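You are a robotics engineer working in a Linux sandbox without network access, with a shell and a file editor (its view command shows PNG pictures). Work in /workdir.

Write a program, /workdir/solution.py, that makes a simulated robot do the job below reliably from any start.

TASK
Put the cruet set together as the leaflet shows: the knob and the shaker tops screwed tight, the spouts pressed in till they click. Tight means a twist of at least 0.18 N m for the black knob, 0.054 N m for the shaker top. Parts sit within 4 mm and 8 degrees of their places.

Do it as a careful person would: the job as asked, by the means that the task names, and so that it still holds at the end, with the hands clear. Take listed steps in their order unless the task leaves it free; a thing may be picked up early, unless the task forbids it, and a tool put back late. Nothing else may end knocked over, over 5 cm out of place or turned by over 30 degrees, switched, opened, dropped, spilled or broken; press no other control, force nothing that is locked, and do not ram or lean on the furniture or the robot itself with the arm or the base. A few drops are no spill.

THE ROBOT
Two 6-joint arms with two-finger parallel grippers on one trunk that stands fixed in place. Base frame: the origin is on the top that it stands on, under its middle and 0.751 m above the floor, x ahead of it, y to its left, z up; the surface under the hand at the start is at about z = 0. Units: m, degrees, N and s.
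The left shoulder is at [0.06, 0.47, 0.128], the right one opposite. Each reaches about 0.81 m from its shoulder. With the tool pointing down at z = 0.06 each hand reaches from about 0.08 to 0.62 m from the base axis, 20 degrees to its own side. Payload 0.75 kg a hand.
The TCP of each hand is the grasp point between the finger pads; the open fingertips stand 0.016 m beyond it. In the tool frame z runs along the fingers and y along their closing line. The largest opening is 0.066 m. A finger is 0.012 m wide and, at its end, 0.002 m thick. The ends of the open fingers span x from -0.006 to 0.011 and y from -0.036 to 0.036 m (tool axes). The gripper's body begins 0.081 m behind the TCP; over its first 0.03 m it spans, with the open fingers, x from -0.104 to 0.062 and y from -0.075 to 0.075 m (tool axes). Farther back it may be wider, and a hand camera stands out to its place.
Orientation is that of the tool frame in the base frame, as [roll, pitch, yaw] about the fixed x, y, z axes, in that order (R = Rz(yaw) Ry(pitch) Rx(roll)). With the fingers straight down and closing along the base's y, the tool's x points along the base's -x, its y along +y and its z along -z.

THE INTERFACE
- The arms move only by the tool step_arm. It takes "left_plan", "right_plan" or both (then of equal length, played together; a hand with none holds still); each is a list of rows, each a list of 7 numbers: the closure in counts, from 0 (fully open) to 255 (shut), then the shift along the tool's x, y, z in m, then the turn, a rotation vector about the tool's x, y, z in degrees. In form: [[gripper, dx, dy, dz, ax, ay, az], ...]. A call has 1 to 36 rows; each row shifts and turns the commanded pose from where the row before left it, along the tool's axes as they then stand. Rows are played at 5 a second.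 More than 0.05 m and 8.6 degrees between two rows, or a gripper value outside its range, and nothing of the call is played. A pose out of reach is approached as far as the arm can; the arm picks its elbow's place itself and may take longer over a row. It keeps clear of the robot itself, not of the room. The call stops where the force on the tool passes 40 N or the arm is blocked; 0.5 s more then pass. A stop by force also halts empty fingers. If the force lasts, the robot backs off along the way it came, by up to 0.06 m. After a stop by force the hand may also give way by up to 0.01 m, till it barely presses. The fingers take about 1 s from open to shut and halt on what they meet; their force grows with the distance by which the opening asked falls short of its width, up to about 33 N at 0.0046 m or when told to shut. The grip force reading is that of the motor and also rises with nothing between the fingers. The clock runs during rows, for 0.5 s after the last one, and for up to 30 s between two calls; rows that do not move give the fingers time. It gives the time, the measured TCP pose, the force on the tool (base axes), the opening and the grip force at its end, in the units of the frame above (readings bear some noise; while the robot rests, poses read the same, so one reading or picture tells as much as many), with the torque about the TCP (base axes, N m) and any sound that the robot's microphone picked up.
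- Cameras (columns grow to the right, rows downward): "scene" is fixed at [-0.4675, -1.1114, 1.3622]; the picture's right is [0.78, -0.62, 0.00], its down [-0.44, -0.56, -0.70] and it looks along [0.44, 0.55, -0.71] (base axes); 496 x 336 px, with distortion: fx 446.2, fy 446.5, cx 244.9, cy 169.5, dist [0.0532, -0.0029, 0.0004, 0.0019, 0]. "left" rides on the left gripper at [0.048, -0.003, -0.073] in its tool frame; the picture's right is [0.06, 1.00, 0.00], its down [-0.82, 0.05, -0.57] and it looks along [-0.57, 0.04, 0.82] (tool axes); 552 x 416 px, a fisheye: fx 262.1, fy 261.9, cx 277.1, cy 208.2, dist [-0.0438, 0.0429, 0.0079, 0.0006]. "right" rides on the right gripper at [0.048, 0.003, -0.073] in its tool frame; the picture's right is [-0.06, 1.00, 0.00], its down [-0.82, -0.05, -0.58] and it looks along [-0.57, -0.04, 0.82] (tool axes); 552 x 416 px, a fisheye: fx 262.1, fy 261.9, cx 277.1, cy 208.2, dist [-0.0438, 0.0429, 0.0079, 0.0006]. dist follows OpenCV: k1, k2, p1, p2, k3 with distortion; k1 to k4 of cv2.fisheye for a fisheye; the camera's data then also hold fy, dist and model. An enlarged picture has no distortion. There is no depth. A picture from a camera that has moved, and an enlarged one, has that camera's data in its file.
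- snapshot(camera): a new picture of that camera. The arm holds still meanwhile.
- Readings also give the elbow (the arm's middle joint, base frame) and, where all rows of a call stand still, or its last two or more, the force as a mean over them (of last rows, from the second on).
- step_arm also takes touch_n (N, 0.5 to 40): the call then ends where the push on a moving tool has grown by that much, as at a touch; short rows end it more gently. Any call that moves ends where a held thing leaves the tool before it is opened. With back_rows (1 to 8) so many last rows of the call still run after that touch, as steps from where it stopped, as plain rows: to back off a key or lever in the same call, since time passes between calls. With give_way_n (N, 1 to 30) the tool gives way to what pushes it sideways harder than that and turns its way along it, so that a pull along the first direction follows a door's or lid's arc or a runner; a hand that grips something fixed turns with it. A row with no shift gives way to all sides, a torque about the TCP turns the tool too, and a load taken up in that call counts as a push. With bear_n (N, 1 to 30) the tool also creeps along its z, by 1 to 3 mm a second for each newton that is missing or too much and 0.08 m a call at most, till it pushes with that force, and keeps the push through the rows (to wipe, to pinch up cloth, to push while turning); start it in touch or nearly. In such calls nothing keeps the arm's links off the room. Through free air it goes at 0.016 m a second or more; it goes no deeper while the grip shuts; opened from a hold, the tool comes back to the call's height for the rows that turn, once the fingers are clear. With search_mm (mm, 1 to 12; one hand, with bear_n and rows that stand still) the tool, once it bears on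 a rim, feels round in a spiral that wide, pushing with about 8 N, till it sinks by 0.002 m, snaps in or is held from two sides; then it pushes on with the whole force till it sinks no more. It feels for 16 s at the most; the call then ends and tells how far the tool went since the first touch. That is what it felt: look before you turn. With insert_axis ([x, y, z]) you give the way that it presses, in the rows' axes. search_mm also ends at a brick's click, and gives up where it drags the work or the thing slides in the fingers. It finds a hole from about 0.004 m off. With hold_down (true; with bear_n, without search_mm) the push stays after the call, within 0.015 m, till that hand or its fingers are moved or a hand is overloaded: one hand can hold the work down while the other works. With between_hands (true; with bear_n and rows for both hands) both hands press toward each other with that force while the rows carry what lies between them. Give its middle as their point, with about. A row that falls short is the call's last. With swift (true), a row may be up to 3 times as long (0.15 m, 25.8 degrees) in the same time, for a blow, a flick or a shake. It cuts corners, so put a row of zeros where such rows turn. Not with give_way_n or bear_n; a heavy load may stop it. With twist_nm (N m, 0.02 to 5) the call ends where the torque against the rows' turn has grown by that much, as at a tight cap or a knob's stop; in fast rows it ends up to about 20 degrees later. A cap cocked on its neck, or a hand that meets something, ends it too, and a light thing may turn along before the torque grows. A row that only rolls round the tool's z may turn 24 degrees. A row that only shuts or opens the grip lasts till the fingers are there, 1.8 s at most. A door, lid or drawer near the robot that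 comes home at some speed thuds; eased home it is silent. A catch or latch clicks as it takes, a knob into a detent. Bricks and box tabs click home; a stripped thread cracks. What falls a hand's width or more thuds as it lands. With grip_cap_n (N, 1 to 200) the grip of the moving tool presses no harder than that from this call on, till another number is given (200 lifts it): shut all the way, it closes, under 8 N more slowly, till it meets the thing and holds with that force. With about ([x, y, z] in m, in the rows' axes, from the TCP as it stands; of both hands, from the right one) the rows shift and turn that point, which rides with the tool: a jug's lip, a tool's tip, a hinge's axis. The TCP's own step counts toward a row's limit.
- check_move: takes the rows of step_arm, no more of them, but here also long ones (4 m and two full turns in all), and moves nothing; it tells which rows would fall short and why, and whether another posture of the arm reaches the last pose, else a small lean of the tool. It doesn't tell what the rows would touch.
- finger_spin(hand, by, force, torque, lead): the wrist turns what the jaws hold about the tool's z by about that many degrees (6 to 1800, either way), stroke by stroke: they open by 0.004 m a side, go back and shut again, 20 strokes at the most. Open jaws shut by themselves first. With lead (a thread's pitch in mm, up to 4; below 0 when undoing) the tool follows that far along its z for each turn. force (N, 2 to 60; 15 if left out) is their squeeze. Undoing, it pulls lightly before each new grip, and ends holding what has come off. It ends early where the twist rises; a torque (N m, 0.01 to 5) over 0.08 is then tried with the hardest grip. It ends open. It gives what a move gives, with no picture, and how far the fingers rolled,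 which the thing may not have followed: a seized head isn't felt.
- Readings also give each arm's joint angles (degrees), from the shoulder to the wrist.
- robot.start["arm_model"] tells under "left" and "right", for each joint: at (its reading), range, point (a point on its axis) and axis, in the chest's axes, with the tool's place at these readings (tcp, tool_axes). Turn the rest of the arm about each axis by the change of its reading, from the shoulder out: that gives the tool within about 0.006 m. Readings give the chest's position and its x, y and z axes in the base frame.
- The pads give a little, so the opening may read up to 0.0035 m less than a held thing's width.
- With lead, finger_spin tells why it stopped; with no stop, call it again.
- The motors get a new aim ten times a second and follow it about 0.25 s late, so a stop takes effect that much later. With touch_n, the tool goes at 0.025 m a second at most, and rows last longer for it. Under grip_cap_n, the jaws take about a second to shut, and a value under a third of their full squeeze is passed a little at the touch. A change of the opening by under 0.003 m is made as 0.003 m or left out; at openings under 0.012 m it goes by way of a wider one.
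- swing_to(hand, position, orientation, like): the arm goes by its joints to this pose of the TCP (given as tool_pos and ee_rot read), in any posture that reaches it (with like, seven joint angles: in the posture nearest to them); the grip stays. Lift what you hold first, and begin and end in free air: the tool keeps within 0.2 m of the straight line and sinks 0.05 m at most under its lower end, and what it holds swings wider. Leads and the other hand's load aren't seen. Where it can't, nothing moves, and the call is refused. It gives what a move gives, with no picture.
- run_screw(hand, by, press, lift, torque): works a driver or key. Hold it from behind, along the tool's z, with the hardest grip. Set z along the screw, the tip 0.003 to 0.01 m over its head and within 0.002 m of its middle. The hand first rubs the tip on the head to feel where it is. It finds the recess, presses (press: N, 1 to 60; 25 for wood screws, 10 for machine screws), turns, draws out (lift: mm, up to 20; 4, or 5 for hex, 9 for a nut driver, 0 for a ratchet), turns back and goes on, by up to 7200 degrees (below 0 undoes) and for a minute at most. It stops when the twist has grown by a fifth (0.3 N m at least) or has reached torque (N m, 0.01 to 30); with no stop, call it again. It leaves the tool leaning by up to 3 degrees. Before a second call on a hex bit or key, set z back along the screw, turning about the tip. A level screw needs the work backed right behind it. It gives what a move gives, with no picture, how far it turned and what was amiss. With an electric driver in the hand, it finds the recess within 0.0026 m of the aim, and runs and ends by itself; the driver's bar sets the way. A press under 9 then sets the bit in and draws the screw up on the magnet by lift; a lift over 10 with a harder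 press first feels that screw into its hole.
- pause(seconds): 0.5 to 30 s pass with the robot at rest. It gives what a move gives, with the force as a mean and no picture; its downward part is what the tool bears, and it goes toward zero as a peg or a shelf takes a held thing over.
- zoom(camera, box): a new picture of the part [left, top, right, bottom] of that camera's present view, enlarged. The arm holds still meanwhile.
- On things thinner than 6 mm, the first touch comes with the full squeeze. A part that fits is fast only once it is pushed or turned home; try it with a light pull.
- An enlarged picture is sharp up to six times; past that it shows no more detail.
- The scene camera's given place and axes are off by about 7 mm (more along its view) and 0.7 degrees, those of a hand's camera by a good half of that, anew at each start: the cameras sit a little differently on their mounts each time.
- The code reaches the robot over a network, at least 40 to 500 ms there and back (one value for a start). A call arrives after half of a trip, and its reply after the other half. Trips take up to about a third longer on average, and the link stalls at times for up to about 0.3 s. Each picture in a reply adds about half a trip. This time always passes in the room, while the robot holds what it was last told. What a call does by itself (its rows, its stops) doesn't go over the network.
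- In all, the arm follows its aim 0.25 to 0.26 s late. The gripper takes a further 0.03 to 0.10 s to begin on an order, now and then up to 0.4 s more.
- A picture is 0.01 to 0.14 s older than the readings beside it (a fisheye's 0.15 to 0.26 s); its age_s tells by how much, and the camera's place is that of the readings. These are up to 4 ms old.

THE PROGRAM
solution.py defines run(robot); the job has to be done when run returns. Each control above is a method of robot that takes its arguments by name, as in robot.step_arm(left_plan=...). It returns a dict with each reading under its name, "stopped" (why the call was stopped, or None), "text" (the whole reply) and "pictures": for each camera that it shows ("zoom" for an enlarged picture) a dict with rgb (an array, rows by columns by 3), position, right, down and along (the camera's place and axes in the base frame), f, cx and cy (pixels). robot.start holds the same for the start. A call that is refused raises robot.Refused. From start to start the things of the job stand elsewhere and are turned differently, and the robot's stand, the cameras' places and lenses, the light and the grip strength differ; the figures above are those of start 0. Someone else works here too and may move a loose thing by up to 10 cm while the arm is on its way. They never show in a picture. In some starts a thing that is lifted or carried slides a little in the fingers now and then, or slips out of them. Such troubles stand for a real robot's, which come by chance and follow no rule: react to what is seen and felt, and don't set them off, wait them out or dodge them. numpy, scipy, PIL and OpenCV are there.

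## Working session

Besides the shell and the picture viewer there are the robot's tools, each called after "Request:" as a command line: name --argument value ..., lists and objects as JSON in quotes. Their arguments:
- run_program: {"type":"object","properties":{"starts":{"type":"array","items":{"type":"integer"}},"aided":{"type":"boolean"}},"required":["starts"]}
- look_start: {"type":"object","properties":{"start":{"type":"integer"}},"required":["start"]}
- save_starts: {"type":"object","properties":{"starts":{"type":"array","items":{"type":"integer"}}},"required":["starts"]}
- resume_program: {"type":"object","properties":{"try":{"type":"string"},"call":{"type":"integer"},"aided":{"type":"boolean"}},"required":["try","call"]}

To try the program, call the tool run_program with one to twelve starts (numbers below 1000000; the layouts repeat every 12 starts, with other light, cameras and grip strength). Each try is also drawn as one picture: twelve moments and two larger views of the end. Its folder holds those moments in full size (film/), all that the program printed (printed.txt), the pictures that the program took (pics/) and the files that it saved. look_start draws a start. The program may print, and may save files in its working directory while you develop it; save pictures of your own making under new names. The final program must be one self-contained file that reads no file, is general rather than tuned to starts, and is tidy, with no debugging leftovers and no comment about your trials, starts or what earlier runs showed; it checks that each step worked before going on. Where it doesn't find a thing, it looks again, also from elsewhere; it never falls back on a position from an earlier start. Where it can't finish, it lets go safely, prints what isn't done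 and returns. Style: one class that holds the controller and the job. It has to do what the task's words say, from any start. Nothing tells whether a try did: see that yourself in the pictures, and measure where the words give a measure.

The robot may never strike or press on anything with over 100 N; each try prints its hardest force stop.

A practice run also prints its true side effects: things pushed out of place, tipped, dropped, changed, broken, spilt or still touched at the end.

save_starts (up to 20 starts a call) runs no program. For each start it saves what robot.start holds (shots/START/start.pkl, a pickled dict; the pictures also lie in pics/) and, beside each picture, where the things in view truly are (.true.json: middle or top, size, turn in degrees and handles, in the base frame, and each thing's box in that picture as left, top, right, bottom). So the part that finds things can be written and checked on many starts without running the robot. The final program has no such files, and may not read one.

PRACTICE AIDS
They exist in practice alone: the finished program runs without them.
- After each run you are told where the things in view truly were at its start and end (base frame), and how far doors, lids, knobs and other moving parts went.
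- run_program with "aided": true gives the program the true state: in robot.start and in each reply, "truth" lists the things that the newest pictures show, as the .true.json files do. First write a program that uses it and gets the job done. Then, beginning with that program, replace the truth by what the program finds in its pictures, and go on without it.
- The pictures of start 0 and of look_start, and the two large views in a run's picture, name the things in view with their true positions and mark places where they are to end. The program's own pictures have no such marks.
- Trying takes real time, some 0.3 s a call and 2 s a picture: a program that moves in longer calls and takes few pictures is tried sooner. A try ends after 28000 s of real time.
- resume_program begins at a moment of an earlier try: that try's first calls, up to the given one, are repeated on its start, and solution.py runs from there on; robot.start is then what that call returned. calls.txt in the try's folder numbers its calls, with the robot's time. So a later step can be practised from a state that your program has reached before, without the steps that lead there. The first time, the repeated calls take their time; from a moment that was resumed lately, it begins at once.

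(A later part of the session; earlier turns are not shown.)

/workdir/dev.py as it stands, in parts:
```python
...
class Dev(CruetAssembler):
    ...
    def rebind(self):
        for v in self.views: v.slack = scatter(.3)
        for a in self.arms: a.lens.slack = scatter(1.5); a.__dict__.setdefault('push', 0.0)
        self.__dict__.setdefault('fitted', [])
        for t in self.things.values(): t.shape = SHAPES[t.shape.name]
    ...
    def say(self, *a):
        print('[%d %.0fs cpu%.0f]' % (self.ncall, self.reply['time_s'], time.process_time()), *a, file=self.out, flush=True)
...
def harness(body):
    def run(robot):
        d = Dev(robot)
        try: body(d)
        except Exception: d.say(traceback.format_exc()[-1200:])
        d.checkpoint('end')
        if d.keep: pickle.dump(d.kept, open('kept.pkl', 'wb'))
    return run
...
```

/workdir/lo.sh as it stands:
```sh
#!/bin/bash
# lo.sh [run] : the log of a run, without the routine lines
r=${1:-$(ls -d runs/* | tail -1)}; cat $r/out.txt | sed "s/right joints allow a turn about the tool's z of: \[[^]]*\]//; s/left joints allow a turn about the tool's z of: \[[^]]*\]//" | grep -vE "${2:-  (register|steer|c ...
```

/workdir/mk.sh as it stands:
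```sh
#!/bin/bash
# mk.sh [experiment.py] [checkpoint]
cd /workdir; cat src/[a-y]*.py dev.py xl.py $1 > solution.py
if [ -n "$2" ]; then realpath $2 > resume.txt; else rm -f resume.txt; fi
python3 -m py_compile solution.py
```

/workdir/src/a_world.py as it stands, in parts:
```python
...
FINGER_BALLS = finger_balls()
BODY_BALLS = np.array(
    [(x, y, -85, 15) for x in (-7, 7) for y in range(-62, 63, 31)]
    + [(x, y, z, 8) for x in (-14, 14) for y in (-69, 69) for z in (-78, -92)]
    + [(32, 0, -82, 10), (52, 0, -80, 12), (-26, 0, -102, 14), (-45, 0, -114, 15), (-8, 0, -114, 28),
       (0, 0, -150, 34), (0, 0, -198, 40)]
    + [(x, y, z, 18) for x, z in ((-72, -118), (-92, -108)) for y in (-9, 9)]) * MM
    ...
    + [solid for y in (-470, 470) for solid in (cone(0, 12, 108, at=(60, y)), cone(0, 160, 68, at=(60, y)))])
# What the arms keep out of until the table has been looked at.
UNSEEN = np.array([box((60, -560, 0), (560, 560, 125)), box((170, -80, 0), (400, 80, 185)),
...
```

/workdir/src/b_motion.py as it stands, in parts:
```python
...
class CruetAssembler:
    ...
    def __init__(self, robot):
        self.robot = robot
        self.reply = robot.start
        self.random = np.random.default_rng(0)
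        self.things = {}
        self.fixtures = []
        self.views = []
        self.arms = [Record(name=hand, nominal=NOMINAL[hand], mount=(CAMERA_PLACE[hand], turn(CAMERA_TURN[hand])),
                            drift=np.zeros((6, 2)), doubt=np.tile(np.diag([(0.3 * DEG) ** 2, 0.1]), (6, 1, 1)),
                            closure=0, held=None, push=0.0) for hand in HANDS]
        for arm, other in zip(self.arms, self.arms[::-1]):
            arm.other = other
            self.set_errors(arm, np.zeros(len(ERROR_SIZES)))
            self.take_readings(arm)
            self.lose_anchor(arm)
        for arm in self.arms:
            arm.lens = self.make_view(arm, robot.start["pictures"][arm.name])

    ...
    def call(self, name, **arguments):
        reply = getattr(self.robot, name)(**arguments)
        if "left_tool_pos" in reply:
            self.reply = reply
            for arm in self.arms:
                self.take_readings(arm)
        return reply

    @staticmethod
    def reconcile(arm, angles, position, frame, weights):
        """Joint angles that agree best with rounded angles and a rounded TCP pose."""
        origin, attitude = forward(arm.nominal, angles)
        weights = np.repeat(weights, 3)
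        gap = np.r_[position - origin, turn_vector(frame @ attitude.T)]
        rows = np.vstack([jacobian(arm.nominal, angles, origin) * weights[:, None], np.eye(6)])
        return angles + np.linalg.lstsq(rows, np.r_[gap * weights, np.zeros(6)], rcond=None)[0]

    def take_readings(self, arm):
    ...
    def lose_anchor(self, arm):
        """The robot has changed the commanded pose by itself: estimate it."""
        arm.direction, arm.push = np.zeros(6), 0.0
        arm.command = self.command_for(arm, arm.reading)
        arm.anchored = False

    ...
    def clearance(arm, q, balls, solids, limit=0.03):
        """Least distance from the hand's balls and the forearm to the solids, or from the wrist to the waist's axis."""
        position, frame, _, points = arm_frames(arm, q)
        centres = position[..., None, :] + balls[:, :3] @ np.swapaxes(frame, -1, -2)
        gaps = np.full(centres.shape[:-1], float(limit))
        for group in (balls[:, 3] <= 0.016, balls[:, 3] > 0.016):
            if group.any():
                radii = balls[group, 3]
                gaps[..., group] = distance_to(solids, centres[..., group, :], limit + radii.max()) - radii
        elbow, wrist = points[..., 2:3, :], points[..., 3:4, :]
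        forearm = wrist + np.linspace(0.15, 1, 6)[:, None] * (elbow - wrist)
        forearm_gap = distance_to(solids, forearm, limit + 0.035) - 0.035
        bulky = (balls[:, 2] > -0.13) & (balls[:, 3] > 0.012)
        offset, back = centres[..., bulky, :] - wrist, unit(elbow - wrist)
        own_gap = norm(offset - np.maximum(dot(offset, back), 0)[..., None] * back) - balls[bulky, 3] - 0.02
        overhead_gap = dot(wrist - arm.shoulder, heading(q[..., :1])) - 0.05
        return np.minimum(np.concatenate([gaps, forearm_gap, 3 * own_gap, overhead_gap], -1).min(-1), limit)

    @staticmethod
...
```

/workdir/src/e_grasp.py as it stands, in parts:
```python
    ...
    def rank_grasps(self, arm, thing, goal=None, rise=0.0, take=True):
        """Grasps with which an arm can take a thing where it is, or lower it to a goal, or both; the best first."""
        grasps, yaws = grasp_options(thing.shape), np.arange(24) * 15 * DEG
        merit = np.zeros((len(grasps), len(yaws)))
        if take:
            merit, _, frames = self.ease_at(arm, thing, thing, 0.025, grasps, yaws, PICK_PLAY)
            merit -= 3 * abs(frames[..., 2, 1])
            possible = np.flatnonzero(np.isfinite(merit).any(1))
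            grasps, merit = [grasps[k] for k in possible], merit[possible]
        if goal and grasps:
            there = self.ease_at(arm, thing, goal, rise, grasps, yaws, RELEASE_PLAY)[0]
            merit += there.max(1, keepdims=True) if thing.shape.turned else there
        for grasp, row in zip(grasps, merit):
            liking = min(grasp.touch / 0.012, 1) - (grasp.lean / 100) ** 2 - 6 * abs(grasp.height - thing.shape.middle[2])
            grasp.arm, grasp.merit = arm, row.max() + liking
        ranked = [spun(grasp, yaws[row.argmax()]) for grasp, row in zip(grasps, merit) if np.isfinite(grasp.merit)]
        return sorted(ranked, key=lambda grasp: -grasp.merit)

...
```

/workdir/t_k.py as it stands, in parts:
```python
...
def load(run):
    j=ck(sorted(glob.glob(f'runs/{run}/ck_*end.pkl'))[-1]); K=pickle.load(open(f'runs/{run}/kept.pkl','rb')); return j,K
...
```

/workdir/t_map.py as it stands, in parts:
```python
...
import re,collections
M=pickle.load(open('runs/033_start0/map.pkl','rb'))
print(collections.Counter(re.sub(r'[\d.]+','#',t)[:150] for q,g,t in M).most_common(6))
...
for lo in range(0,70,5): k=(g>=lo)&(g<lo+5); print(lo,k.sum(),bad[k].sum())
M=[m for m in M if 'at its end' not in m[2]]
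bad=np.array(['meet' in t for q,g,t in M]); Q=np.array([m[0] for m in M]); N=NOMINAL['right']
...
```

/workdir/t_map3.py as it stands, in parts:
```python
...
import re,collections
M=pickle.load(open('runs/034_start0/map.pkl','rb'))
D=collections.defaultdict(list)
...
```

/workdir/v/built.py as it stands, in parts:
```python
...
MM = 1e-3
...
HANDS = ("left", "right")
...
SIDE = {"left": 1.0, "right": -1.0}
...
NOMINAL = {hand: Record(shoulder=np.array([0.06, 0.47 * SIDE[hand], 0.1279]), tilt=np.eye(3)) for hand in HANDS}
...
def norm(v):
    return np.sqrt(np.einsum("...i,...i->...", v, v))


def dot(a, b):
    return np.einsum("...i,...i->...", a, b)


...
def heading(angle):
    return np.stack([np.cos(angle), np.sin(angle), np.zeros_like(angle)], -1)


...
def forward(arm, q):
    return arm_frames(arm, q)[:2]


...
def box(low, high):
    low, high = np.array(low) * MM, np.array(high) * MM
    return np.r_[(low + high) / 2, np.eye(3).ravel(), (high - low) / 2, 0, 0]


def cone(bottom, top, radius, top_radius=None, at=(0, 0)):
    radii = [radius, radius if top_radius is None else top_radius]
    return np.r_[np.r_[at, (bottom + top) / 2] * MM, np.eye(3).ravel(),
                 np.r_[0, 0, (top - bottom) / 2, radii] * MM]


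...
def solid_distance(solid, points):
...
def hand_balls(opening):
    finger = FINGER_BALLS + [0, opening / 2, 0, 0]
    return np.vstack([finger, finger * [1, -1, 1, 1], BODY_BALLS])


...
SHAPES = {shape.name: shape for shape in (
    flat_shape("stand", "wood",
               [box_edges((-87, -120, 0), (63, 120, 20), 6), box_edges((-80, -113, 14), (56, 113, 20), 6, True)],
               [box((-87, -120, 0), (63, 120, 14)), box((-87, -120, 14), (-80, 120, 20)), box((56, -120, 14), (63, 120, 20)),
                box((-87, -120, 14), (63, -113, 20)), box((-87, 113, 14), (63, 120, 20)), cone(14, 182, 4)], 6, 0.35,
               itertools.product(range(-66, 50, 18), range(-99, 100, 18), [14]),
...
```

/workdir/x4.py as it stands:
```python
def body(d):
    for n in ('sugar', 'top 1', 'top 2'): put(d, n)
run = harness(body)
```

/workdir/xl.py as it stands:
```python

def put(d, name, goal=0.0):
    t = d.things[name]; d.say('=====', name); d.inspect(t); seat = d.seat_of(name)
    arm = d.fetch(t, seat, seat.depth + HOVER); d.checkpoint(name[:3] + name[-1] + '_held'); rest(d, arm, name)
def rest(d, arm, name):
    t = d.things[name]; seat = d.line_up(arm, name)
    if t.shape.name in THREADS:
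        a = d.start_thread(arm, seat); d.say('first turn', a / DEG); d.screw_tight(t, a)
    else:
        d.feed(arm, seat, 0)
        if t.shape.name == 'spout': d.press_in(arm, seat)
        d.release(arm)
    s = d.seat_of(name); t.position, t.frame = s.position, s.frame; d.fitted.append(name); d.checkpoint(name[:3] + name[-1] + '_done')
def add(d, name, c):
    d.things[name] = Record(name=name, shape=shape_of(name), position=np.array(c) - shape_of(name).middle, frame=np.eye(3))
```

```bash
cd /workdir && cat > t_map2.py <<'E'
from lib import *
import re
from scipy.optimize import differential_evolution as de
M=pickle.load(open('runs/033_start0/map.pkl','rb')); M=[(m[0],m[2],.066) for m in M if 'at its end' not in m[2]]
M+=[(m[0][1],m[5],.048) for m in pickle.load(open('runs/034_start0/map.pkl','rb'))]
bad=np.array(['meet' in m[1] for m in M]); Q=np.array([m[0] for m in M]); N=NOMINAL['right']
P,F=forward(N,Q); b=hand_balls(.066)
for op in (.066,None):
  B=np.array([hand_balls(op or m[2]) for m in M]); C=P[:,None]+B[:,:,:3]@np.swapaxes(F,1,2)
  def gap(x,kind):
    S=[cone(0,x[0],x[1],x[2],at=(60+x[3],-470))] if kind=='c' else [box((60+x[3]-x[1],-470-x[2],0),(60+x[3]+x[1],-470+x[2],x[0]))]
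    return np.min([solid_distance(s,C)-B[:,:,3] for s in S],0).min(1)-x[4]*MM
  def cost(x,kind):
    g=gap(x,kind)/MM; return (3*np.logaddexp(0,g[bad]/1.5).sum()+np.logaddexp(0,-g[~bad]/1.5).sum())
  for kind in 'cb':
    r=de(cost,[(20,180),(20,130),(20,130),(-30,30),(0,60)],args=(kind,),maxiter=25,popsize=8,seed=1,polish=False); g=gap(r.x,kind)/MM
    print(op,kind,r.x,r.fun,'missed',np.sort(g[bad&(g>0)]),'overcautious',np.sort(g[~bad&(g<0)]))
E
python3 t_map2.py
```

```text
0.066 c [71.59 86.27 88.53  7.45 15.29] 71.69272197925727 missed [0.72 0.82 3.26 3.49 3.96] overcautious [-4.04 -3.63 -3.63 -2.32 -2.27 -2.22 -2.08 -1.87 -1.66 -1.62 -1.2  -0.81 -0.77 -0.65 -0.56 -0.54 -0.28 -0.09]
0.066 b [ 65.41  51.81  36.28 -16.49  59.55] 110.11516481302205 missed [0.03 0.09 0.1  1.58 2.13 3.72 3.92 7.55] overcautious [-9.64 -6.17 -5.58 -5.23 -4.31 -4.29 -3.7  -3.48 -3.15 -3.03 -2.39 -2.27 -1.97 -1.91 -1.88 -0.99 -0.68 -0.54 -0.4  -0.2  -0.19]
None c [59.91 62.86 77.87  8.42 29.68] 71.46220451666542 missed [0.04 0.59 1.37 1.48] overcautious [-9.22 -6.25 -5.69 -5.54 -4.06 -3.51 -2.69 -2.11 -2.07 -1.23 -1.09 -0.76 -0.07 -0.04]
None b [53.61 41.32 45.   -2.66 56.97] 81.70323269544772 missed [0.34 0.44 1.03 1.46 1.53 2.01] overcautious [-10.43  -6.37  -5.49  -5.28  -4.16  -3.57  -2.46  -2.23  -2.06  -1.14  -1.12  -1.06  -0.93  -0.85  -0.83  -0.38  -0.32]
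```

```bash
cd /workdir && python3 - <<'E'
import re
p='src/a_world.py'; s=open(p).read()
s=s.replace('''# What the arms keep out of until''','''# The robot refuses to bring a hand, as its motors read it, this near to the arm's own base.
BASE_GUARD = {hand: cone(0, 60, 63, 78, at=(68, 470 * SIDE[hand])) for hand in HANDS}
GUARD_MARGIN = 0.029
# What the arms keep out of until''')
open(p,'w').write(s)
p='src/b_motion.py'; s=open(p).read()
s=s.replace('''        """Least distance from the hand's balls and the forearm to the solids, or from the wrist to the waist's axis."""''','''        """Least distance from the hand's balls and the forearm to the solids, and from the arm to itself."""''')
s=s.replace('''        return np.minimum(np.concatenate([gaps, forearm_gap, 3 * own_gap, overhead_gap], -1).min(-1), limit)
''','''        position, frame = forward(arm.nominal, q - arm.errors[:6])
        if norm(position - arm.shoulder).min() < 0.3:
            own = balls[:len(BODY_BALLS) + 2 * len(FINGER_BALLS)]
            centres = position[..., None, :] + own[:, :3] @ np.swapaxes(frame, -1, -2)
            own_gap = np.concatenate([own_gap, solid_distance(BASE_GUARD[arm.name], centres) - own[:, 3] - arm.guard], -1)
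        return np.minimum(np.concatenate([gaps, forearm_gap, 3 * own_gap, overhead_gap], -1).min(-1), limit)
''')
s=s.replace("closure=0, held=None, push=0.0)","closure=0, held=None, push=0.0, guard=GUARD_MARGIN)")
s=s.replace('''                self.lose_anchor(arm)
                return False''','''                self.lose_anchor(arm)
                arm.guard += 2 * MM * ("robot's body" in reply["text"])
                return False''')
open(p,'w').write(s)
for p in ('dev.py','lib.py'):
    s=open(p).read(); s=s.replace("a.__dict__.setdefault('push', 0.0)","a.__dict__.setdefault('push', 0.0); a.__dict__.setdefault('guard', GUARD_MARGIN)"); open(p,'w').write(s)
E
./mk.sh x4.py runs/029_start0/ck_0532_pepr_done.pkl
```

```text
(no output)
```

Request:
resume_program --try "029_start0" --call 532

```text
start 0: the program ran to its end; ended at 989 s after 9 calls; force stops 0; side effects: cruet dipper is still touched; picture: runs/035_start0/film.png
truly, at the start (base frame, m): cruet stand middle [0.282, 0.007, 0.091], turned -92.0 degrees; holed rack middle [0.376, 0.29, 0.036], turned -90.0 degrees; wooden stem middle [0.274, 0.39, 0.058], turned -90.0 degrees; white collar middle [0.269, 0.325, 0.015], turned -90.0 degrees; oil bottle middle [0.419, -0.165, 0.064], turned 56.0 degrees; vinegar bottle middle [0.437, -0.453, 0.022], turned -177.0 degrees; salt caster middle [0.339, -0.18, 0.044], turned -75.0 degrees; pepper caster middle [0.324, -0.256, 0.044], turned 153.0 degrees; sugar caster middle [0.12, -0.344, 0.018], turned -87.0 degrees; mustard pot middle [0.49, -0.246, 0.018], turned -88.0 degrees; blue liner middle [0.257, 0.211, 0.037], turned 113.0 degrees; mustard lid middle [0.205, 0.168, 0.018], turned -93.0 degrees; mustard dipper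 middle [0.219, -0.34, 0.05], turned -90.0 degrees; black knob middle [0.269, 0.26, 0.027], turned -90.0 degrees; pouring spout middle [0.285, -0.339, 0.022], turned -114.0 degrees; pouring spout middle [0.251, -0.241, 0.022], turned 102.0 degrees
truly, at the end (base frame, m): cruet stand middle [0.26, 0.011, 0.091], turned -95.0 degrees; holed rack middle [0.26, 0.01, 0.04], turned -95.0 degrees; wooden stem middle [0.272, 0.009, 0.113], turned 153.0 degrees; white collar middle [0.272, 0.009, 0.166], turned -79.0 degrees; oil bottle middle [0.298, 0.078, 0.068], turned -5.0 degrees; vinegar bottle middle [0.289, -0.064, 0.068], turned -151.0 degrees; salt caster middle [0.23, 0.092, 0.048], turned -14.0 degrees; pepper caster middle [0.224, 0.04, 0.048], turned 47.0 degrees; sugar caster middle [0.12, -0.344, 0.018], turned -87.0 degrees; mustard pot middle [0.49, -0.246, 0.018], turned -88.0 degrees; blue liner middle [0.257, 0.211, 0.037], turned 114.0 degrees; mustard lid middle [0.205, 0.168, 0.018], turned -93.0 degrees; mustard dipper middle [0.219, -0.34, 0.05], turned -90.0 degrees; black knob middle [0.272, 0.009, 0.188], turned -134.0 degrees; pouring spout middle [0.298, 0.078, 0.134], turned -139.0 degrees; pouring spout middle [0.289, -0.064, 0.134], turned -39.0 degrees
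```

```bash
cd /workdir && ./lo.sh "" "  (register|lower) " | head -70
```

```text
[532 970s cpu0] ===== sugar
[536 978s cpu2]    inspect sugar merit 0.63 sup 0.78 tint 0.67 d [-1.25  0.26 -0.66] tilt 90.0
[536 978s cpu2]   handover right -135 h 33 -> (-30, 46, array([ 0.33, -0.03,  0.25]))
[536 978s cpu2] pick sugar right lean -135 h 33 touch 15 merit -0.09 z [-0.71 -0.04 -0.71]
[539 986s cpu3]    reach_for sugar sup 0.86 n 82 d [ 1.12  0.21 -0.92] rot [ 0.01 -0.26 -0.01] sh [0.1] sd [0.44 0.37 0.51]
[540 988s cpu3]   steer 1 [ 0.14 -0.18  0.53]
[541 989s cpu3] STOP step_arm None | right hand out of reach, approached as far as the arm can: row 5 (row 5: the arm would meet the robot's body; short by 0.004 m and 0.0 degrees)  [ -25.04   21.64  
[541 989s cpu3] self.reply[g.arm.name + '_finger_force']))
    ~~~~~~~~~~~~^^^^^^^^^^
  File "solution.py", line 1763, in pick
    self.reach_for(thing, grasp, grasp.retreat, belief((2.5, 2.5, 1), 0.7))
    ~~~~~~~~~~~~~~^^^^^^^^^^^^^^^^^^^^^^^^^^^^^^^^^^^^^^^^^^^^^^^^^^^^^^^^^
  File "solution.py", line 1746, in reach_for
    self.steer(arm, *self.grasp_pose(thing, grasp), 1.6 * MM)
    ~~~~~~~~~~^^^^^^^^^^^^^^^^^^^^^^^^^^^^^^^^^^^^^^^^^^^^^^^
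  File "solution.py", line 2151, in steer
    n = self.ncall; super().steer(arm, position, frame, *a, **k); self.say('  steer', self.ncall - n, (self.pose(arm)[0] - position) / MM)
                    ~~~~~~~~~~~~~^^^^^^^^^^^^^^^^^^^^^^^^^^^^^^^
  File "solution.py", line 1720, in steer
    self.move_straight(arm, position, frame, step)
    ~~~~~~~~~~~~~~~~~~^^^^^^^^^^^^^^^^^^^^^^^^^^^^
  File "solution.py", line 799, in move_straight
    self.follow(arm, self.straight_path(arm, position, frame, step), free)
    ~~~~~~~~~~~^^^^^^^^^^^^^^^^^^^^^^^^^^^^^^^^^^^^^^^^^^^^^^^^^^^^^^^^^^^
  File "solution.py", line 782, in follow
    raise Setback("the %s arm was stopped: %s" % (arm.name, self.reply["stopped"]))
<run_path>.Setback: the right arm was stopped: None

ck_0541_end.pkl 
```

```bash
cd /workdir && python3 - <<'E'
p='src/a_world.py'; s=open(p).read()
s=s.replace("GUARD_MARGIN = 0.029","GUARD_MARGIN = 0.031"); open(p,'w').write(s)
p='src/b_motion.py'; s=open(p).read()
a=s.index("        overhead_gap = dot(wrist"); b=s.index("    @staticmethod\n    def paced")
s=s[:a]+'''        gaps = [gaps, forearm_gap, 3 * own_gap, dot(wrist - arm.shoulder, heading(q[..., :1])) - 0.05]
        if norm(position - arm.shoulder).min() < 0.33:
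            position, frame = forward(arm.nominal, q - arm.errors[:6])
            own = balls[:len(BODY_BALLS) + 2 * len(FINGER_BALLS)]
            centres = position[..., None, :] + own[:, :3] @ np.swapaxes(frame, -1, -2)
            gaps.append(solid_distance(BASE_GUARD[arm.name], centres) - own[:, 3] - arm.guard)
        return np.minimum(np.concatenate(gaps, -1).min(-1), limit)

'''+s[b:]
s=s.replace("arm.guard += 2 * MM","arm.guard += 3 * MM")
open(p,'w').write(s)
p='src/e_grasp.py'; s=open(p).read()
s=s.replace("merit -= 3 * abs(frames[..., 2, 1])","merit -= 1.2 * abs(frames[..., 2, 1])"); open(p,'w').write(s)
E
cat > x4.py <<'E'
def body(d):
    b = d.things['holder board']; d.say(b.position + b.frame @ np.array([-95, -70, 28]) * MM)
    d.things['dipper'] = Record(name='dipper', shape=SHAPES['dipper'], position=b.position + b.frame @ np.array([-95, -70, 28]) * MM, frame=np.eye(3))
    d.say({n: np.round(t.position, 3).tolist() for n, t in d.things.items() if n not in d.fitted})
    for n in ('sugar', 'top 1', 'top 2'): put(d, n)
run = harness(body)
E
./mk.sh x4.py runs/029_start0/ck_0532_pepr_done.pkl
```

```text
(no output)
```

Request:
resume_program --try "029_start0" --call 532

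```text
start 0: the program ran to its end; ended at 1410 s after 220 calls; force stops 0; side effects: none; picture: runs/036_start0/film.png
truly, at the start (base frame, m): cruet stand middle [0.282, 0.007, 0.091], turned -92.0 degrees; holed rack middle [0.376, 0.29, 0.036], turned -90.0 degrees; wooden stem middle [0.274, 0.39, 0.058], turned -90.0 degrees; white collar middle [0.269, 0.325, 0.015], turned -90.0 degrees; oil bottle middle [0.419, -0.165, 0.064], turned 56.0 degrees; vinegar bottle middle [0.437, -0.453, 0.022], turned -177.0 degrees; salt caster middle [0.339, -0.18, 0.044], turned -75.0 degrees; pepper caster middle [0.324, -0.256, 0.044], turned 153.0 degrees; sugar caster middle [0.12, -0.344, 0.018], turned -87.0 degrees; mustard pot middle [0.49, -0.246, 0.018], turned -88.0 degrees; blue liner middle [0.257, 0.211, 0.037], turned 113.0 degrees; mustard lid middle [0.205, 0.168, 0.018], turned -93.0 degrees; mustard dipper middle [0.219, -0.34, 0.05], turned -90.0 degrees; black knob middle [0.269, 0.26, 0.027], turned -90.0 degrees; pouring spout middle [0.285, -0.339, 0.022], turned -114.0 degrees; pouring spout middle [0.251, -0.241, 0.022], turned 102.0 degrees
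truly, at the end (base frame, m): cruet stand middle [0.259, 0.012, 0.091], turned -95.0 degrees; holed rack middle [0.259, 0.011, 0.04], turned -95.0 degrees; wooden stem middle [0.271, 0.01, 0.113], turned 153.0 degrees; white collar middle [0.271, 0.01, 0.166], turned -80.0 degrees; oil bottle middle [0.298, 0.079, 0.068], turned -5.0 degrees; vinegar bottle middle [0.288, -0.063, 0.068], turned -151.0 degrees; salt caster middle [0.227, 0.094, 0.048], turned -142.0 degrees; pepper caster middle [0.222, 0.042, 0.048], turned -68.0 degrees; sugar caster middle [0.219, -0.01, 0.048], turned 2.0 degrees; mustard pot middle [0.49, -0.246, 0.018], turned -88.0 degrees; blue liner middle [0.257, 0.211, 0.037], turned 114.0 degrees; mustard lid middle [0.205, 0.168, 0.018], turned -93.0 degrees; mustard dipper middle [0.219, -0.34, 0.05], turned -90.0 degrees; black knob middle [0.271, 0.011, 0.188], turned -134.0 degrees; pouring spout middle [0.298, 0.079, 0.134], turned -139.0 degrees; pouring spout middle [0.288, -0.063, 0.134], turned -39.0 degrees
```

```bash
cd /workdir && ./lo.sh "" "  (register|lower) " | head -70
```

```text
[532 970s cpu0] [ 0.22 -0.34  0.03]
[532 970s cpu0] {'plain board': [0.31, 0.289, -0.001], 'holder board': [0.311, -0.27, -0.001], 'lid': [0.203, 0.167, 0.01], 'sugar': [0.152, -0.343, 0.017], 'liner': [0.255, 0.21, 0.01], 'top 1': [0.2
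[532 970s cpu0] ===== sugar
[536 978s cpu2]    inspect sugar merit 0.62 sup 0.78 tint 0.66 d [-1.22  0.23 -0.69] tilt 90.0
[536 978s cpu2]   handover right -90 h 33 -> (-30, 52, array([ 0.23, -0.1 ,  0.24]))
[536 978s cpu2] pick sugar right lean -90 h 33 touch 13 merit -0.04 z [ 0.03 -0.5  -0.87]
[539 987s cpu3]    reach_for sugar sup 0.78 n 92 d [ 0.76  1.15 -0.72] rot [ 0.02 -0.27  0.  ] sh [0.1] sd [0.39 0.46 0.53]
[540 988s cpu3]   steer 1 [-0.    0.8   0.66]
[541 990s cpu3]   steer 1 [-0.23 -0.91  0.3 ]
[544 993s cpu3]    check_grip sugar sup 0.75 n 92 d [ 0.07 -0.13 -0.48] rot [ 0.02 -0.25 -0.  ] sh [0.1] sd [0.38 0.37 0.45]
[544 993s cpu3]   width 35.0 force 18.8
[544 993s cpu3]   handover right -90 h 33 -> (-30, 52, array([ 0.18, -0.04,  0.17]))
[547 1008s cpu4]    check_grip sugar sup 0.76 n 89 d [-0.17  0.1  -0.05] rot [0.52 0.38 0.54] sh [0.] sd [0.35 0.46 0.39]
[550 1015s cpu4]    reach_for sugar sup 0.80 n 72 d [-1.54  0.01  2.22] rot [-0.28  0.24 -0.28] sh [0.1] sd [0.57 0.39 0.82]
[551 1017s cpu4]   steer 1 [ 0.1  -0.19 -1.26]
[554 1020s cpu4]   steer 3 [-0.17  0.06  0.34]
[559 1031s cpu5]    check_grip sugar sup 0.81 n 61 d [-1.77  0.6   1.51] rot [-0.24  0.1  -0.24] sh [0.3] sd [0.49 0.39 0.53]
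[561 1040s cpu5]    check_grip sugar sup 0.85 n 61 d [0.17 0.11 0.22] rot [ 0.03  0.09 -0.  ] sh [0.] sd [0.47 0.39 0.54]
[563 1042s cpu5]    sight_in sugar sup 0.85 n 61 d [-1.86  1.33 -0.46] rot [0.15 0.15 0.  ] sh [0.1] sd [0.55 0.6  1.33]
[566 1049s cpu6]    sight_in sugar sup 0.81 n 170 d [-1.95  1.5   0.17] rot [0.15 0.02 0.  ] sh [0.7 0.1 0.2] sd [0.22 0.42 0.21]
[570 1062s cpu8]    sight_in sugar sup 0.80 n 297 d [-2.26  1.16  0.38] rot [-0.01 -0.01  0.  ] sh [0.7 0.1 0.2 0.3 0.3] sd [0.15 0.17 0.16]
[571 1063s cpu8]   steer 1 [ 0.08 -0.07  0.68]
[578 1073s cpu8] ===== top 1
[582 1085s cpu10]    inspect top merit 0.61 sup 0.84 tint 0.74 d [-0.8  -0.35 -0.1 ] tilt 0.8
[582 1085s cpu10] pick top 1 left lean 0 h 10 touch 8 merit 2.47 z [ 0. -0. -1.]
[586 1101s cpu11]    reach_for top sup 0.72 n 50 d [ 0.93  0.42 -0.35] rot [-0.06  0.06  0.  ] sh [0.] sd [0.48 0.4  0.64]
[587 1102s cpu11]   steer 1 [-0.12 -0.29 -0.14]
[588 1104s cpu11]   steer 1 [-0.36  0.1   0.76]
[591 1107s cpu11]    check_grip top sup 0.78 n 45 d [0.1  0.45 0.27] rot [ 0.02  0.02 -0.  ] sh [0.1] sd [0.45 0.34 0.6 ]
[591 1107s cpu11]   width 32.9 force 18.7
[593 1111s cpu12]    check_grip top sup 0.87 n 45 d [-0.   -0.03  0.11] rot [-0.02 -0.01 -0.  ] sh [0.] sd [0.43 0.36 0.59]
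[595 1113s cpu12]    sight_in top sup 0.85 n 46 d [-0.29  0.05 -0.49] rot [-0.02  0.   -0.  ] sh [0.2] sd [0.59 0.43 1.6 ]
[598 1123s cpu13]    sight_in top sup 0.73 n 84 d [-2.11  0.15  1.44] rot [-0.73 -0.49 -0.01] sh [1.8 0.7] sd [0.31 0.43 0.33]
[599 1124s cpu13]   steer 1 [-0.17 -0.19 -0.37]
[601 1129s cpu13]   circle 1.0 at 4.0 short 3.1 off [-0.5  -1.04] F [-1.4, 1.0, 0.5]
[603 1132s cpu13] first turn 0.0
[603 1132s cpu14]   strokes left lean 30 h 7 touch 12 stroke 160
[606 1139s cpu14]    reach_for top sup 0.88 n 57 d [-1.02  0.92 -0.63] rot [-0.01  0.01 -0.  ] sh [0.] sd [0.54 0.49 0.57]
[607 1140s cpu14]   steer 1 [-0.22 -0.88  0.42]
[608 1142s cpu14]   steer 1 [-1.34  0.27  0.46]
[614 1156s cpu14]    screw_tight top sup 0.88 n 57 d [-0.45  0.77  0.18] rot [-0.    0.01 -0.  ] sh [0.] sd [0.49 0.45 0.47]
[615 1157s cpu14]   steer 1 [-0.38 -0.34 -0.71]
[621 1171s cpu14]    screw_tight top sup 0.91 n 57 d [-0.68 -0.48 -1.2 ] rot [-0.  0. -0.] sh [0.1] sd [0.48 0.45 0.47]
[622 1172s cpu14]   steer 1 [ 0.61 -0.25  0.55]
[628 1186s cpu14]    screw_tight top sup 0.90 n 57 d [-0.52  0.97 -0.48] rot [-0.  0. -0.] sh [0.1] sd [0.48 0.44 0.48]
[629 1188s cpu14]   steer 1 [-0.01 -0.12 -0.44]
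[633 1197s cpu14]   tighten push 12 turned 20 False [-0.01] off [-0.68  0.78 -1.57] F [-0.7, -1.3, 11.2]
[637 1204s cpu14]    screw_tight top sup 0.90 n 57 d [-0.53  1.29 -0.09] rot [-0.  0.  0.] sh [0.1] sd [0.49 0.46 0.47]
[638 1206s cpu14]   steer 1 [ 0.01  0.31 -0.1 ]
[648 1220s cpu14]   tighten push 12 turned 160 False [-0.   -0.01 -0.05 -0.05  0.06  0.05 -0.03  0.08] off [ 0.45 -0.62 -1.53] F [0.6, -3.6, 8.3]
[652 1227s cpu14]    screw_tight top sup 0.90 n 47 d [-0.15 -0.03  0.13] rot [-0.  0.  0.] sh [0.] sd [0.52 0.51 0.48]
[653 1228s cpu14]   steer 1 [0.41 0.32 0.06]
[659 1236s cpu14]   tighten push 12 turned 52 True [0.12 0.15 0.15 0.16] off [ 0.03  0.1  -0.3 ] F [2.0, -7.2, 9.6]
[662 1241s cpu14] ===== top 2
[666 1250s cpu16]    inspect top merit 0.65 sup 0.77 tint 0.73 d [-1.24 -0.84  0.86] tilt 0.9
[666 1250s cpu16] pick top 2 left lean 15 h 12 touch 6 merit 2.44 z [ 0.23  0.12 -0.97]
[669 1256s cpu17]    reach_for top sup 0.71 n 54 d [ 0.2   0.95 -0.11] rot [-0.02  0.04 -0.  ] sh [0.] sd [0.53 0.44 0.59]
[670 1257s cpu17]   steer 1 [-0.84  0.73 -0.85]
[672 1259s cpu17]   steer 2 [-0.53  0.48 -0.01]
[675 1262s cpu17]    check_grip top sup 0.87 n 44 d [-0.14  0.45 -0.16] rot [ 0.02  0.17 -0.  ] sh [0.2] sd [0.45 0.38 0.57]
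[675 1262s cpu17]   width 33.1 force 19.0
[677 1269s cpu17]    check_grip top sup 0.82 n 48 d [0.3  0.35 0.19] rot [ 0.04 -0.05  0.  ] sh [0.1] sd [0.34 0.48 0.57]
[679 1271s cpu17]    sight_in top sup 0.76 n 46 d [-0.73 -2.43  2.41] rot [-0.03  0.04 -0.  ] sh [0.4] sd [0.39 0.65 1.31]
[682 1282s cpu18]    sight_in top sup 0.64 n 90 d [-0.96 -2.22  1.53] rot [-0.7   0.47 -0.  ] sh [1.4 0.6] sd [0.32 0.33 0.3 ]
[685 1286s cpu18]   steer 3 [ 0.69 -0.02  0.17]
[687 1290s cpu18]   circle 1.0 at 4.0 short 2.8 off [ 0.33 -0.41] F [1.2, -4.6, 1.0]
[691 1295s cpu18] first turn 14.999999999999998
[691 1295s cpu19]   strokes left lean 30 h 12 touch 12 stroke 140
[696 1313s cpu21]    reach_for top sup 0.78 n 57 d [-1.18  0.26 -0.21] rot [0. 0. 0.] sh [0.] sd [0.48 0.54 0.59]
[697 1314s cpu21]   steer 1 [ 0.38 -0.45 -0.49]
```

```bash
cd /workdir && ./lo.sh | tail -8; ls runs/036_start0; cat runs/036_start0/printed.txt | tail -5
```

```text
[704 1328s cpu21]    screw_tight top sup 0.84 n 57 d [-0.53 -0.39 -0.58] rot [ 0.  0. -0.] sh [0.] sd [0.44 0.48 0.48]
[711 1342s cpu21]    screw_tight top sup 0.87 n 58 d [-0.36  0.9   0.01] rot [ 0.  0. -0.] sh [0.1] sd [0.44 0.49 0.46]
[718 1356s cpu21]    screw_tight top sup 0.83 n 57 d [-0.94  0.7  -0.13] rot [-0.  0. -0.] sh [0.1] sd [0.44 0.48 0.49]
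[725 1370s cpu21]    screw_tight top sup 0.86 n 58 d [-0.3   0.46 -0.54] rot [-0.  0. -0.] sh [0.] sd [0.44 0.48 0.47]
[735 1385s cpu21]   tighten push 12 turned 95 False [-0.01 -0.   -0.06 -0.02 -0.02] off [-0.3   0.44 -0.7 ] F [0.2, 0.2, 11.7]
[739 1392s cpu21]    screw_tight top sup 0.77 n 57 d [-1.2   0.94 -0.08] rot [ 0. -0. -0.] sh [0.1] sd [0.44 0.49 0.49]
[749 1405s cpu21]   tighten push 12 turned 118 True [-0.02  0.05  0.11  0.12  0.13  0.06  0.09] off [-0.09 -0.38 -0.72] F [2.7, -7.5, 8.5]
ck_0559_sugr_held.pkl ck_0578_sugr_done.pkl ck_0591_top1_held.pkl ck_0662_top1_done.pkl ck_0675_top2_held.pkl ck_0752_end.pkl ck_0752_top2_done.pkl calls.txt
ck_0559_sugr_held.pkl
ck_0578_sugr_done.pkl
ck_0591_top1_held.pkl
ck_0662_top1_done.pkl
ck_0675_top2_held.pkl
ck_0752_end.pkl
ck_0752_top2_done.pkl
film
film.png
kept.pkl
out.txt
pics
printed.txt
solution.py
trace0.jpg
trace1.jpg
trace2.jpg
```

View /workdir/runs/036_start0/film.png

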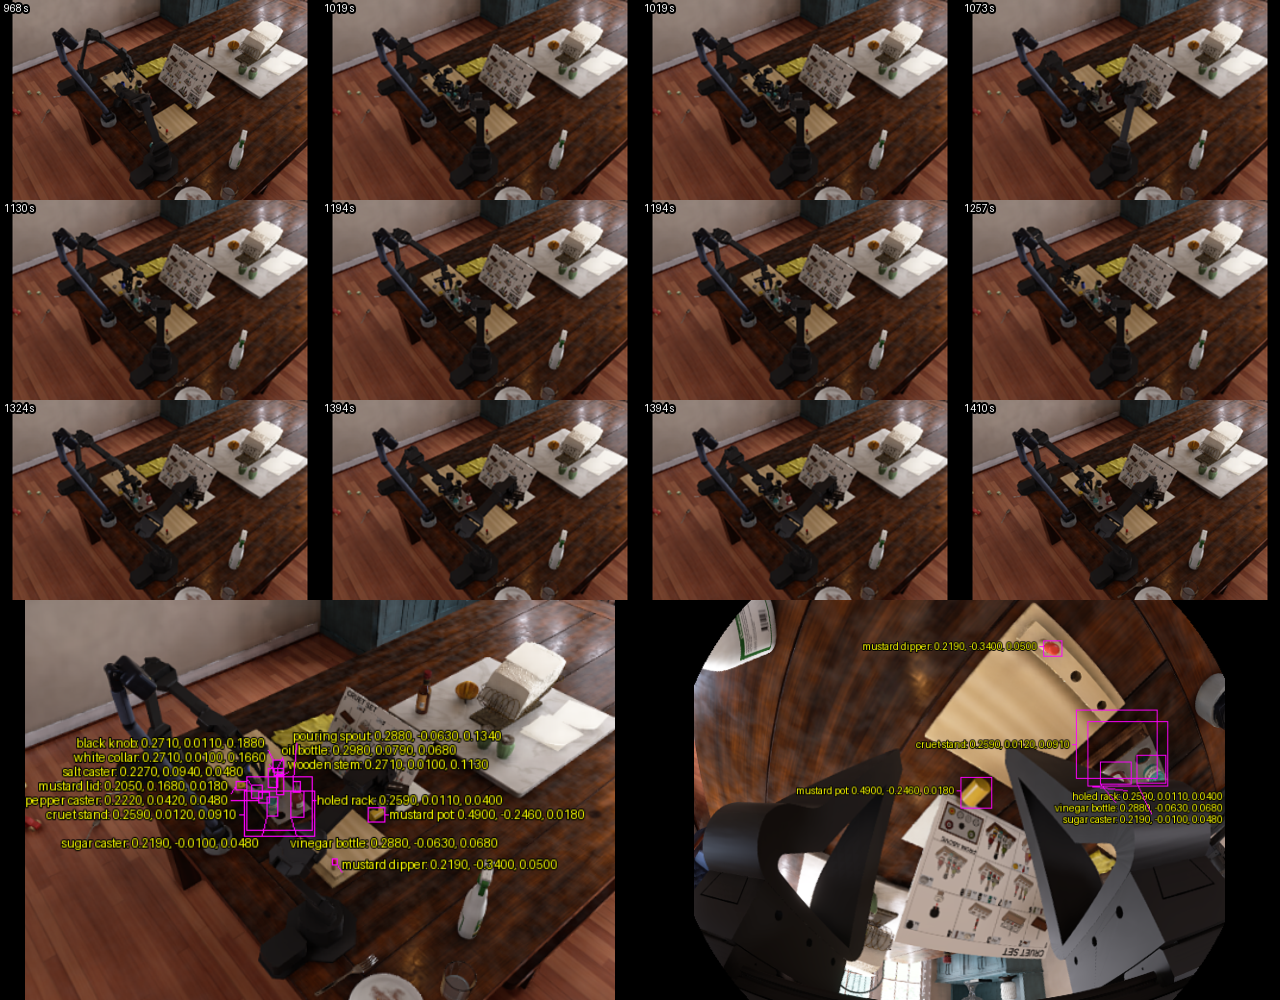

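```bash
cd /workdir
cat > x4.py <<'E'
def body(d):
    d.say({n: np.round(t.position, 3).tolist() for n, t in d.things.items() if n in ('top 3','pot')})
    for n in ('top 3', 'pot', 'liner', 'lid', 'dipper'): put(d, n)
run = harness(body)
E
./mk.sh x4.py runs/036_start0/ck_0752_top2_done.pkl
```

```text
(no output)
```

Request:
resume_program --try "036_start0" --call 752

```text
start 0: the program ran to its end; ended at 1699 s after 154 calls; force stops 0; side effects: cruet mustard is still touched; picture: runs/037_start0/film.png
truly, at the start (base frame, m): cruet stand middle [0.282, 0.007, 0.091], turned -92.0 degrees; holed rack middle [0.376, 0.29, 0.036], turned -90.0 degrees; wooden stem middle [0.274, 0.39, 0.058], turned -90.0 degrees; white collar middle [0.269, 0.325, 0.015], turned -90.0 degrees; oil bottle middle [0.419, -0.165, 0.064], turned 56.0 degrees; vinegar bottle middle [0.437, -0.453, 0.022], turned -177.0 degrees; salt caster middle [0.339, -0.18, 0.044], turned -75.0 degrees; pepper caster middle [0.324, -0.256, 0.044], turned 153.0 degrees; sugar caster middle [0.12, -0.344, 0.018], turned -87.0 degrees; mustard pot middle [0.49, -0.246, 0.018], turned -88.0 degrees; blue liner middle [0.257, 0.211, 0.037], turned 113.0 degrees; mustard lid middle [0.205, 0.168, 0.018], turned -93.0 degrees; mustard dipper middle [0.219, -0.34, 0.05], turned -90.0 degrees; black knob middle [0.269, 0.26, 0.027], turned -90.0 degrees; pouring spout middle [0.285, -0.339, 0.022], turned -114.0 degrees; pouring spout middle [0.251, -0.241, 0.022], turned 102.0 degrees
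truly, at the end (base frame, m): cruet stand middle [0.259, 0.012, 0.091], turned -96.0 degrees; holed rack middle [0.259, 0.011, 0.04], turned -95.0 degrees; wooden stem middle [0.271, 0.01, 0.113], turned 153.0 degrees; white collar middle [0.271, 0.01, 0.166], turned -80.0 degrees; oil bottle middle [0.298, 0.079, 0.068], turned -5.0 degrees; vinegar bottle middle [0.287, -0.063, 0.068], turned -151.0 degrees; salt caster middle [0.227, 0.094, 0.048], turned -142.0 degrees; pepper caster middle [0.222, 0.042, 0.048], turned -68.0 degrees; sugar caster middle [0.217, -0.011, 0.048], turned 155.0 degrees; mustard pot middle [0.203, 0.088, 0.21], turned -113.0 degrees; blue liner middle [0.257, 0.211, 0.037], turned 114.0 degrees; mustard lid middle [0.205, 0.168, 0.018], turned -93.0 degrees; mustard dipper middle [0.219, -0.34, 0.05], turned -90.0 degrees; black knob middle [0.271, 0.011, 0.188], turned -134.0 degrees; pouring spout middle [0.298, 0.079, 0.134], turned -139.0 degrees; pouring spout middle [0.287, -0.063, 0.134], turned -39.0 degrees
```

```bash
cd /workdir && ./lo.sh "" "  (register|steer|screw_ti|reach_for|check_grip) " | head -90
```

```text
[752 1410s cpu1] {'pot': [0.464, -0.248, 0.018], 'top 3': [0.136, 0.272, 0.0]}
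[752 1410s cpu1] ===== top 3
[756 1419s cpu2]    inspect top merit 0.67 sup 0.88 tint 0.77 d [-0.86 -1.08 -1.37] tilt 1.3
[756 1419s cpu2] pick top 3 left lean 15 h 12 touch 6 merit 2.37 z [-0.26  0.02 -0.97]
[765 1431s cpu3]   width 32.9 force 19.0
[770 1446s cpu4]    sight_in top sup 0.85 n 47 d [-0.26 -0.44  1.33] rot [ 0.01  0.01 -0.  ] sh [0.3] sd [0.39 0.64 1.28]
[772 1450s cpu4]    sight_in top sup 0.77 n 88 d [-0.77 -1.1   1.56] rot [ 0.28 -0.37  0.  ] sh [0.5 0.3] sd [0.28 0.38 0.32]
[774 1453s cpu4]   lower to 5.6 short 1.2 off [0.06 0.35] F [2.5, -6.0, 1.8]
[775 1456s cpu4]   circle 1.0 at 4.0 short 2.7 off [-0.25 -0.05] F [1.1, -7.8, 3.0]
[779 1464s cpu4] first turn 105.0
[779 1464s cpu5]   strokes right lean 30 h 12 touch 12 stroke 140
[791 1497s cpu6]    screw_tight top sup 0.88 n 58 d [-0.03 -0.37 -1.62] rot [-0.  0. -0.] sh [0.1] sd [0.4  0.56 0.5 ]
[798 1511s cpu6]    screw_tight top sup 0.86 n 58 d [ 0.11 -0.74 -0.21] rot [-0.  0.  0.] sh [0.] sd [0.41 0.57 0.5 ]
[805 1524s cpu6]    screw_tight top sup 0.86 n 58 d [-0.45  0.6  -2.19] rot [-0.  0. -0.] sh [0.1] sd [0.4  0.58 0.5 ]
[811 1535s cpu6]   tighten push 12 turned 44 False [-0.08 -0.09] off [ 0.64 -0.47 -1.61] F [-0.3, -3.3, 9.7]
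[815 1542s cpu6]    screw_tight top sup 0.81 n 38 d [-0.14  0.29  0.27] rot [-0.  0. -0.] sh [0.] sd [0.47 0.84 0.55]
[825 1556s cpu6]   tighten push 12 turned 140 False [-0.04 -0.04  0.02  0.08  0.12  0.05  0.04] off [ 0.24 -0.7  -1.64] F [-1.4, -3.6, 14.0]
[829 1563s cpu6]    screw_tight top sup 0.81 n 38 d [0.08 0.32 0.66] rot [-0. -0. -0.] sh [0.] sd [0.47 0.83 0.54]
[839 1577s cpu7]   tighten push 12 turned 140 False [-0.01  0.06  0.07  0.01  0.    0.04  0.06] off [ 0.32 -0.65 -0.24] F [1.0, -4.7, 11.2]
[843 1585s cpu7]    screw_tight top sup 0.77 n 37 d [-0.44 -0.52  0.2 ] rot [-0.  0.  0.] sh [0.] sd [0.48 0.87 0.55]
[853 1599s cpu7]   tighten push 12 turned 140 False [ 0.04  0.1   0.02  0.05 -0.01  0.01  0.02] off [ 0.33 -0.16 -0.79] F [0.3, -3.5, 10.1]
[857 1606s cpu7]    screw_tight top sup 0.81 n 39 d [-0.9  0.4  0.3] rot [-0. -0. -0.] sh [0.1] sd [0.46 0.82 0.53]
[867 1620s cpu7]   tighten push 15 turned 140 False [ 0.02  0.05  0.03 -0.   -0.07 -0.07 -0.07] off [ 0.59  0.09 -1.09] F [0.8, -1.4, 11.6]
[871 1628s cpu7]    screw_tight top sup 0.76 n 37 d [0.5  0.07 1.18] rot [0. 0. 0.] sh [0.1] sd [0.49 0.86 0.56]
[879 1639s cpu7]   tighten push 18 turned 74 True [0.13 0.06 0.12 0.08 0.17] off [ 0.64 -1.21 -0.76] F [0.9, -2.3, 19.4]
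[882 1644s cpu7] ===== pot
[886 1656s cpu8]    inspect pot merit 0.78 sup 0.94 tint 0.68 d [0.21 0.72 0.54] tilt 90.4
[886 1656s cpu8]   handover right -75 h 17 -> (0, 48, array([0.19, 0.  , 0.24]))
[886 1656s cpu8] pick pot right lean -75 h 17 touch 11 merit 1.15 z [-0.27 -0.01 -0.96]
[894 1670s cpu9]   width 35.0 force 18.9
[894 1670s cpu9]   handover right -75 h 17 -> (0, 48, array([0.2 , 0.08, 0.21]))
[906 1699s cpu10] Traceback (most recent call last):
  File "solution.py", line 2159, in run
    try: body(d)
         ~~~~^^^
  File "solution.py", line 2201, in body
    for n in ('top 3', 'pot', 'liner', 'lid', 'dipper'): put(d, n)
                                                         ~~~^^^^^^
  File "solution.py", line 2187, in put
    arm = d.fetch(t, seat, seat.depth + HOVER); d.checkpoint(name[:3] + name[-1] + '_held'); rest(d, arm, name)
                                                                                             ~~~~^^^^^^^^^^^^^^
  File "solution.py", line 2189, in rest
    t = d.things[name]; seat = d.line_up(arm, name)
                               ~~~~~~~~~^^^^^^^^^^^
  File "solution.py", line 1905, in line_up
    seat.frame = self.plan_release(arm, seat, seat.depth + HOVER)
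                 ~~~~~~~~~~~~~~~~~^^^^^^^^^^^^^^^^^^^^^^^^^^^^^^^
  File "solution.py", line 1666, in plan_release
    raise Setback("the %s cannot be put in place as it is held" % held.thing.name)
<run_path>.Setback: the pot cannot be put in place as it is held

ck_0765_top3_held.pkl ck_0882_top3_done.pkl ck_0906_end.pkl ck_0906_pott_held.pkl 
```

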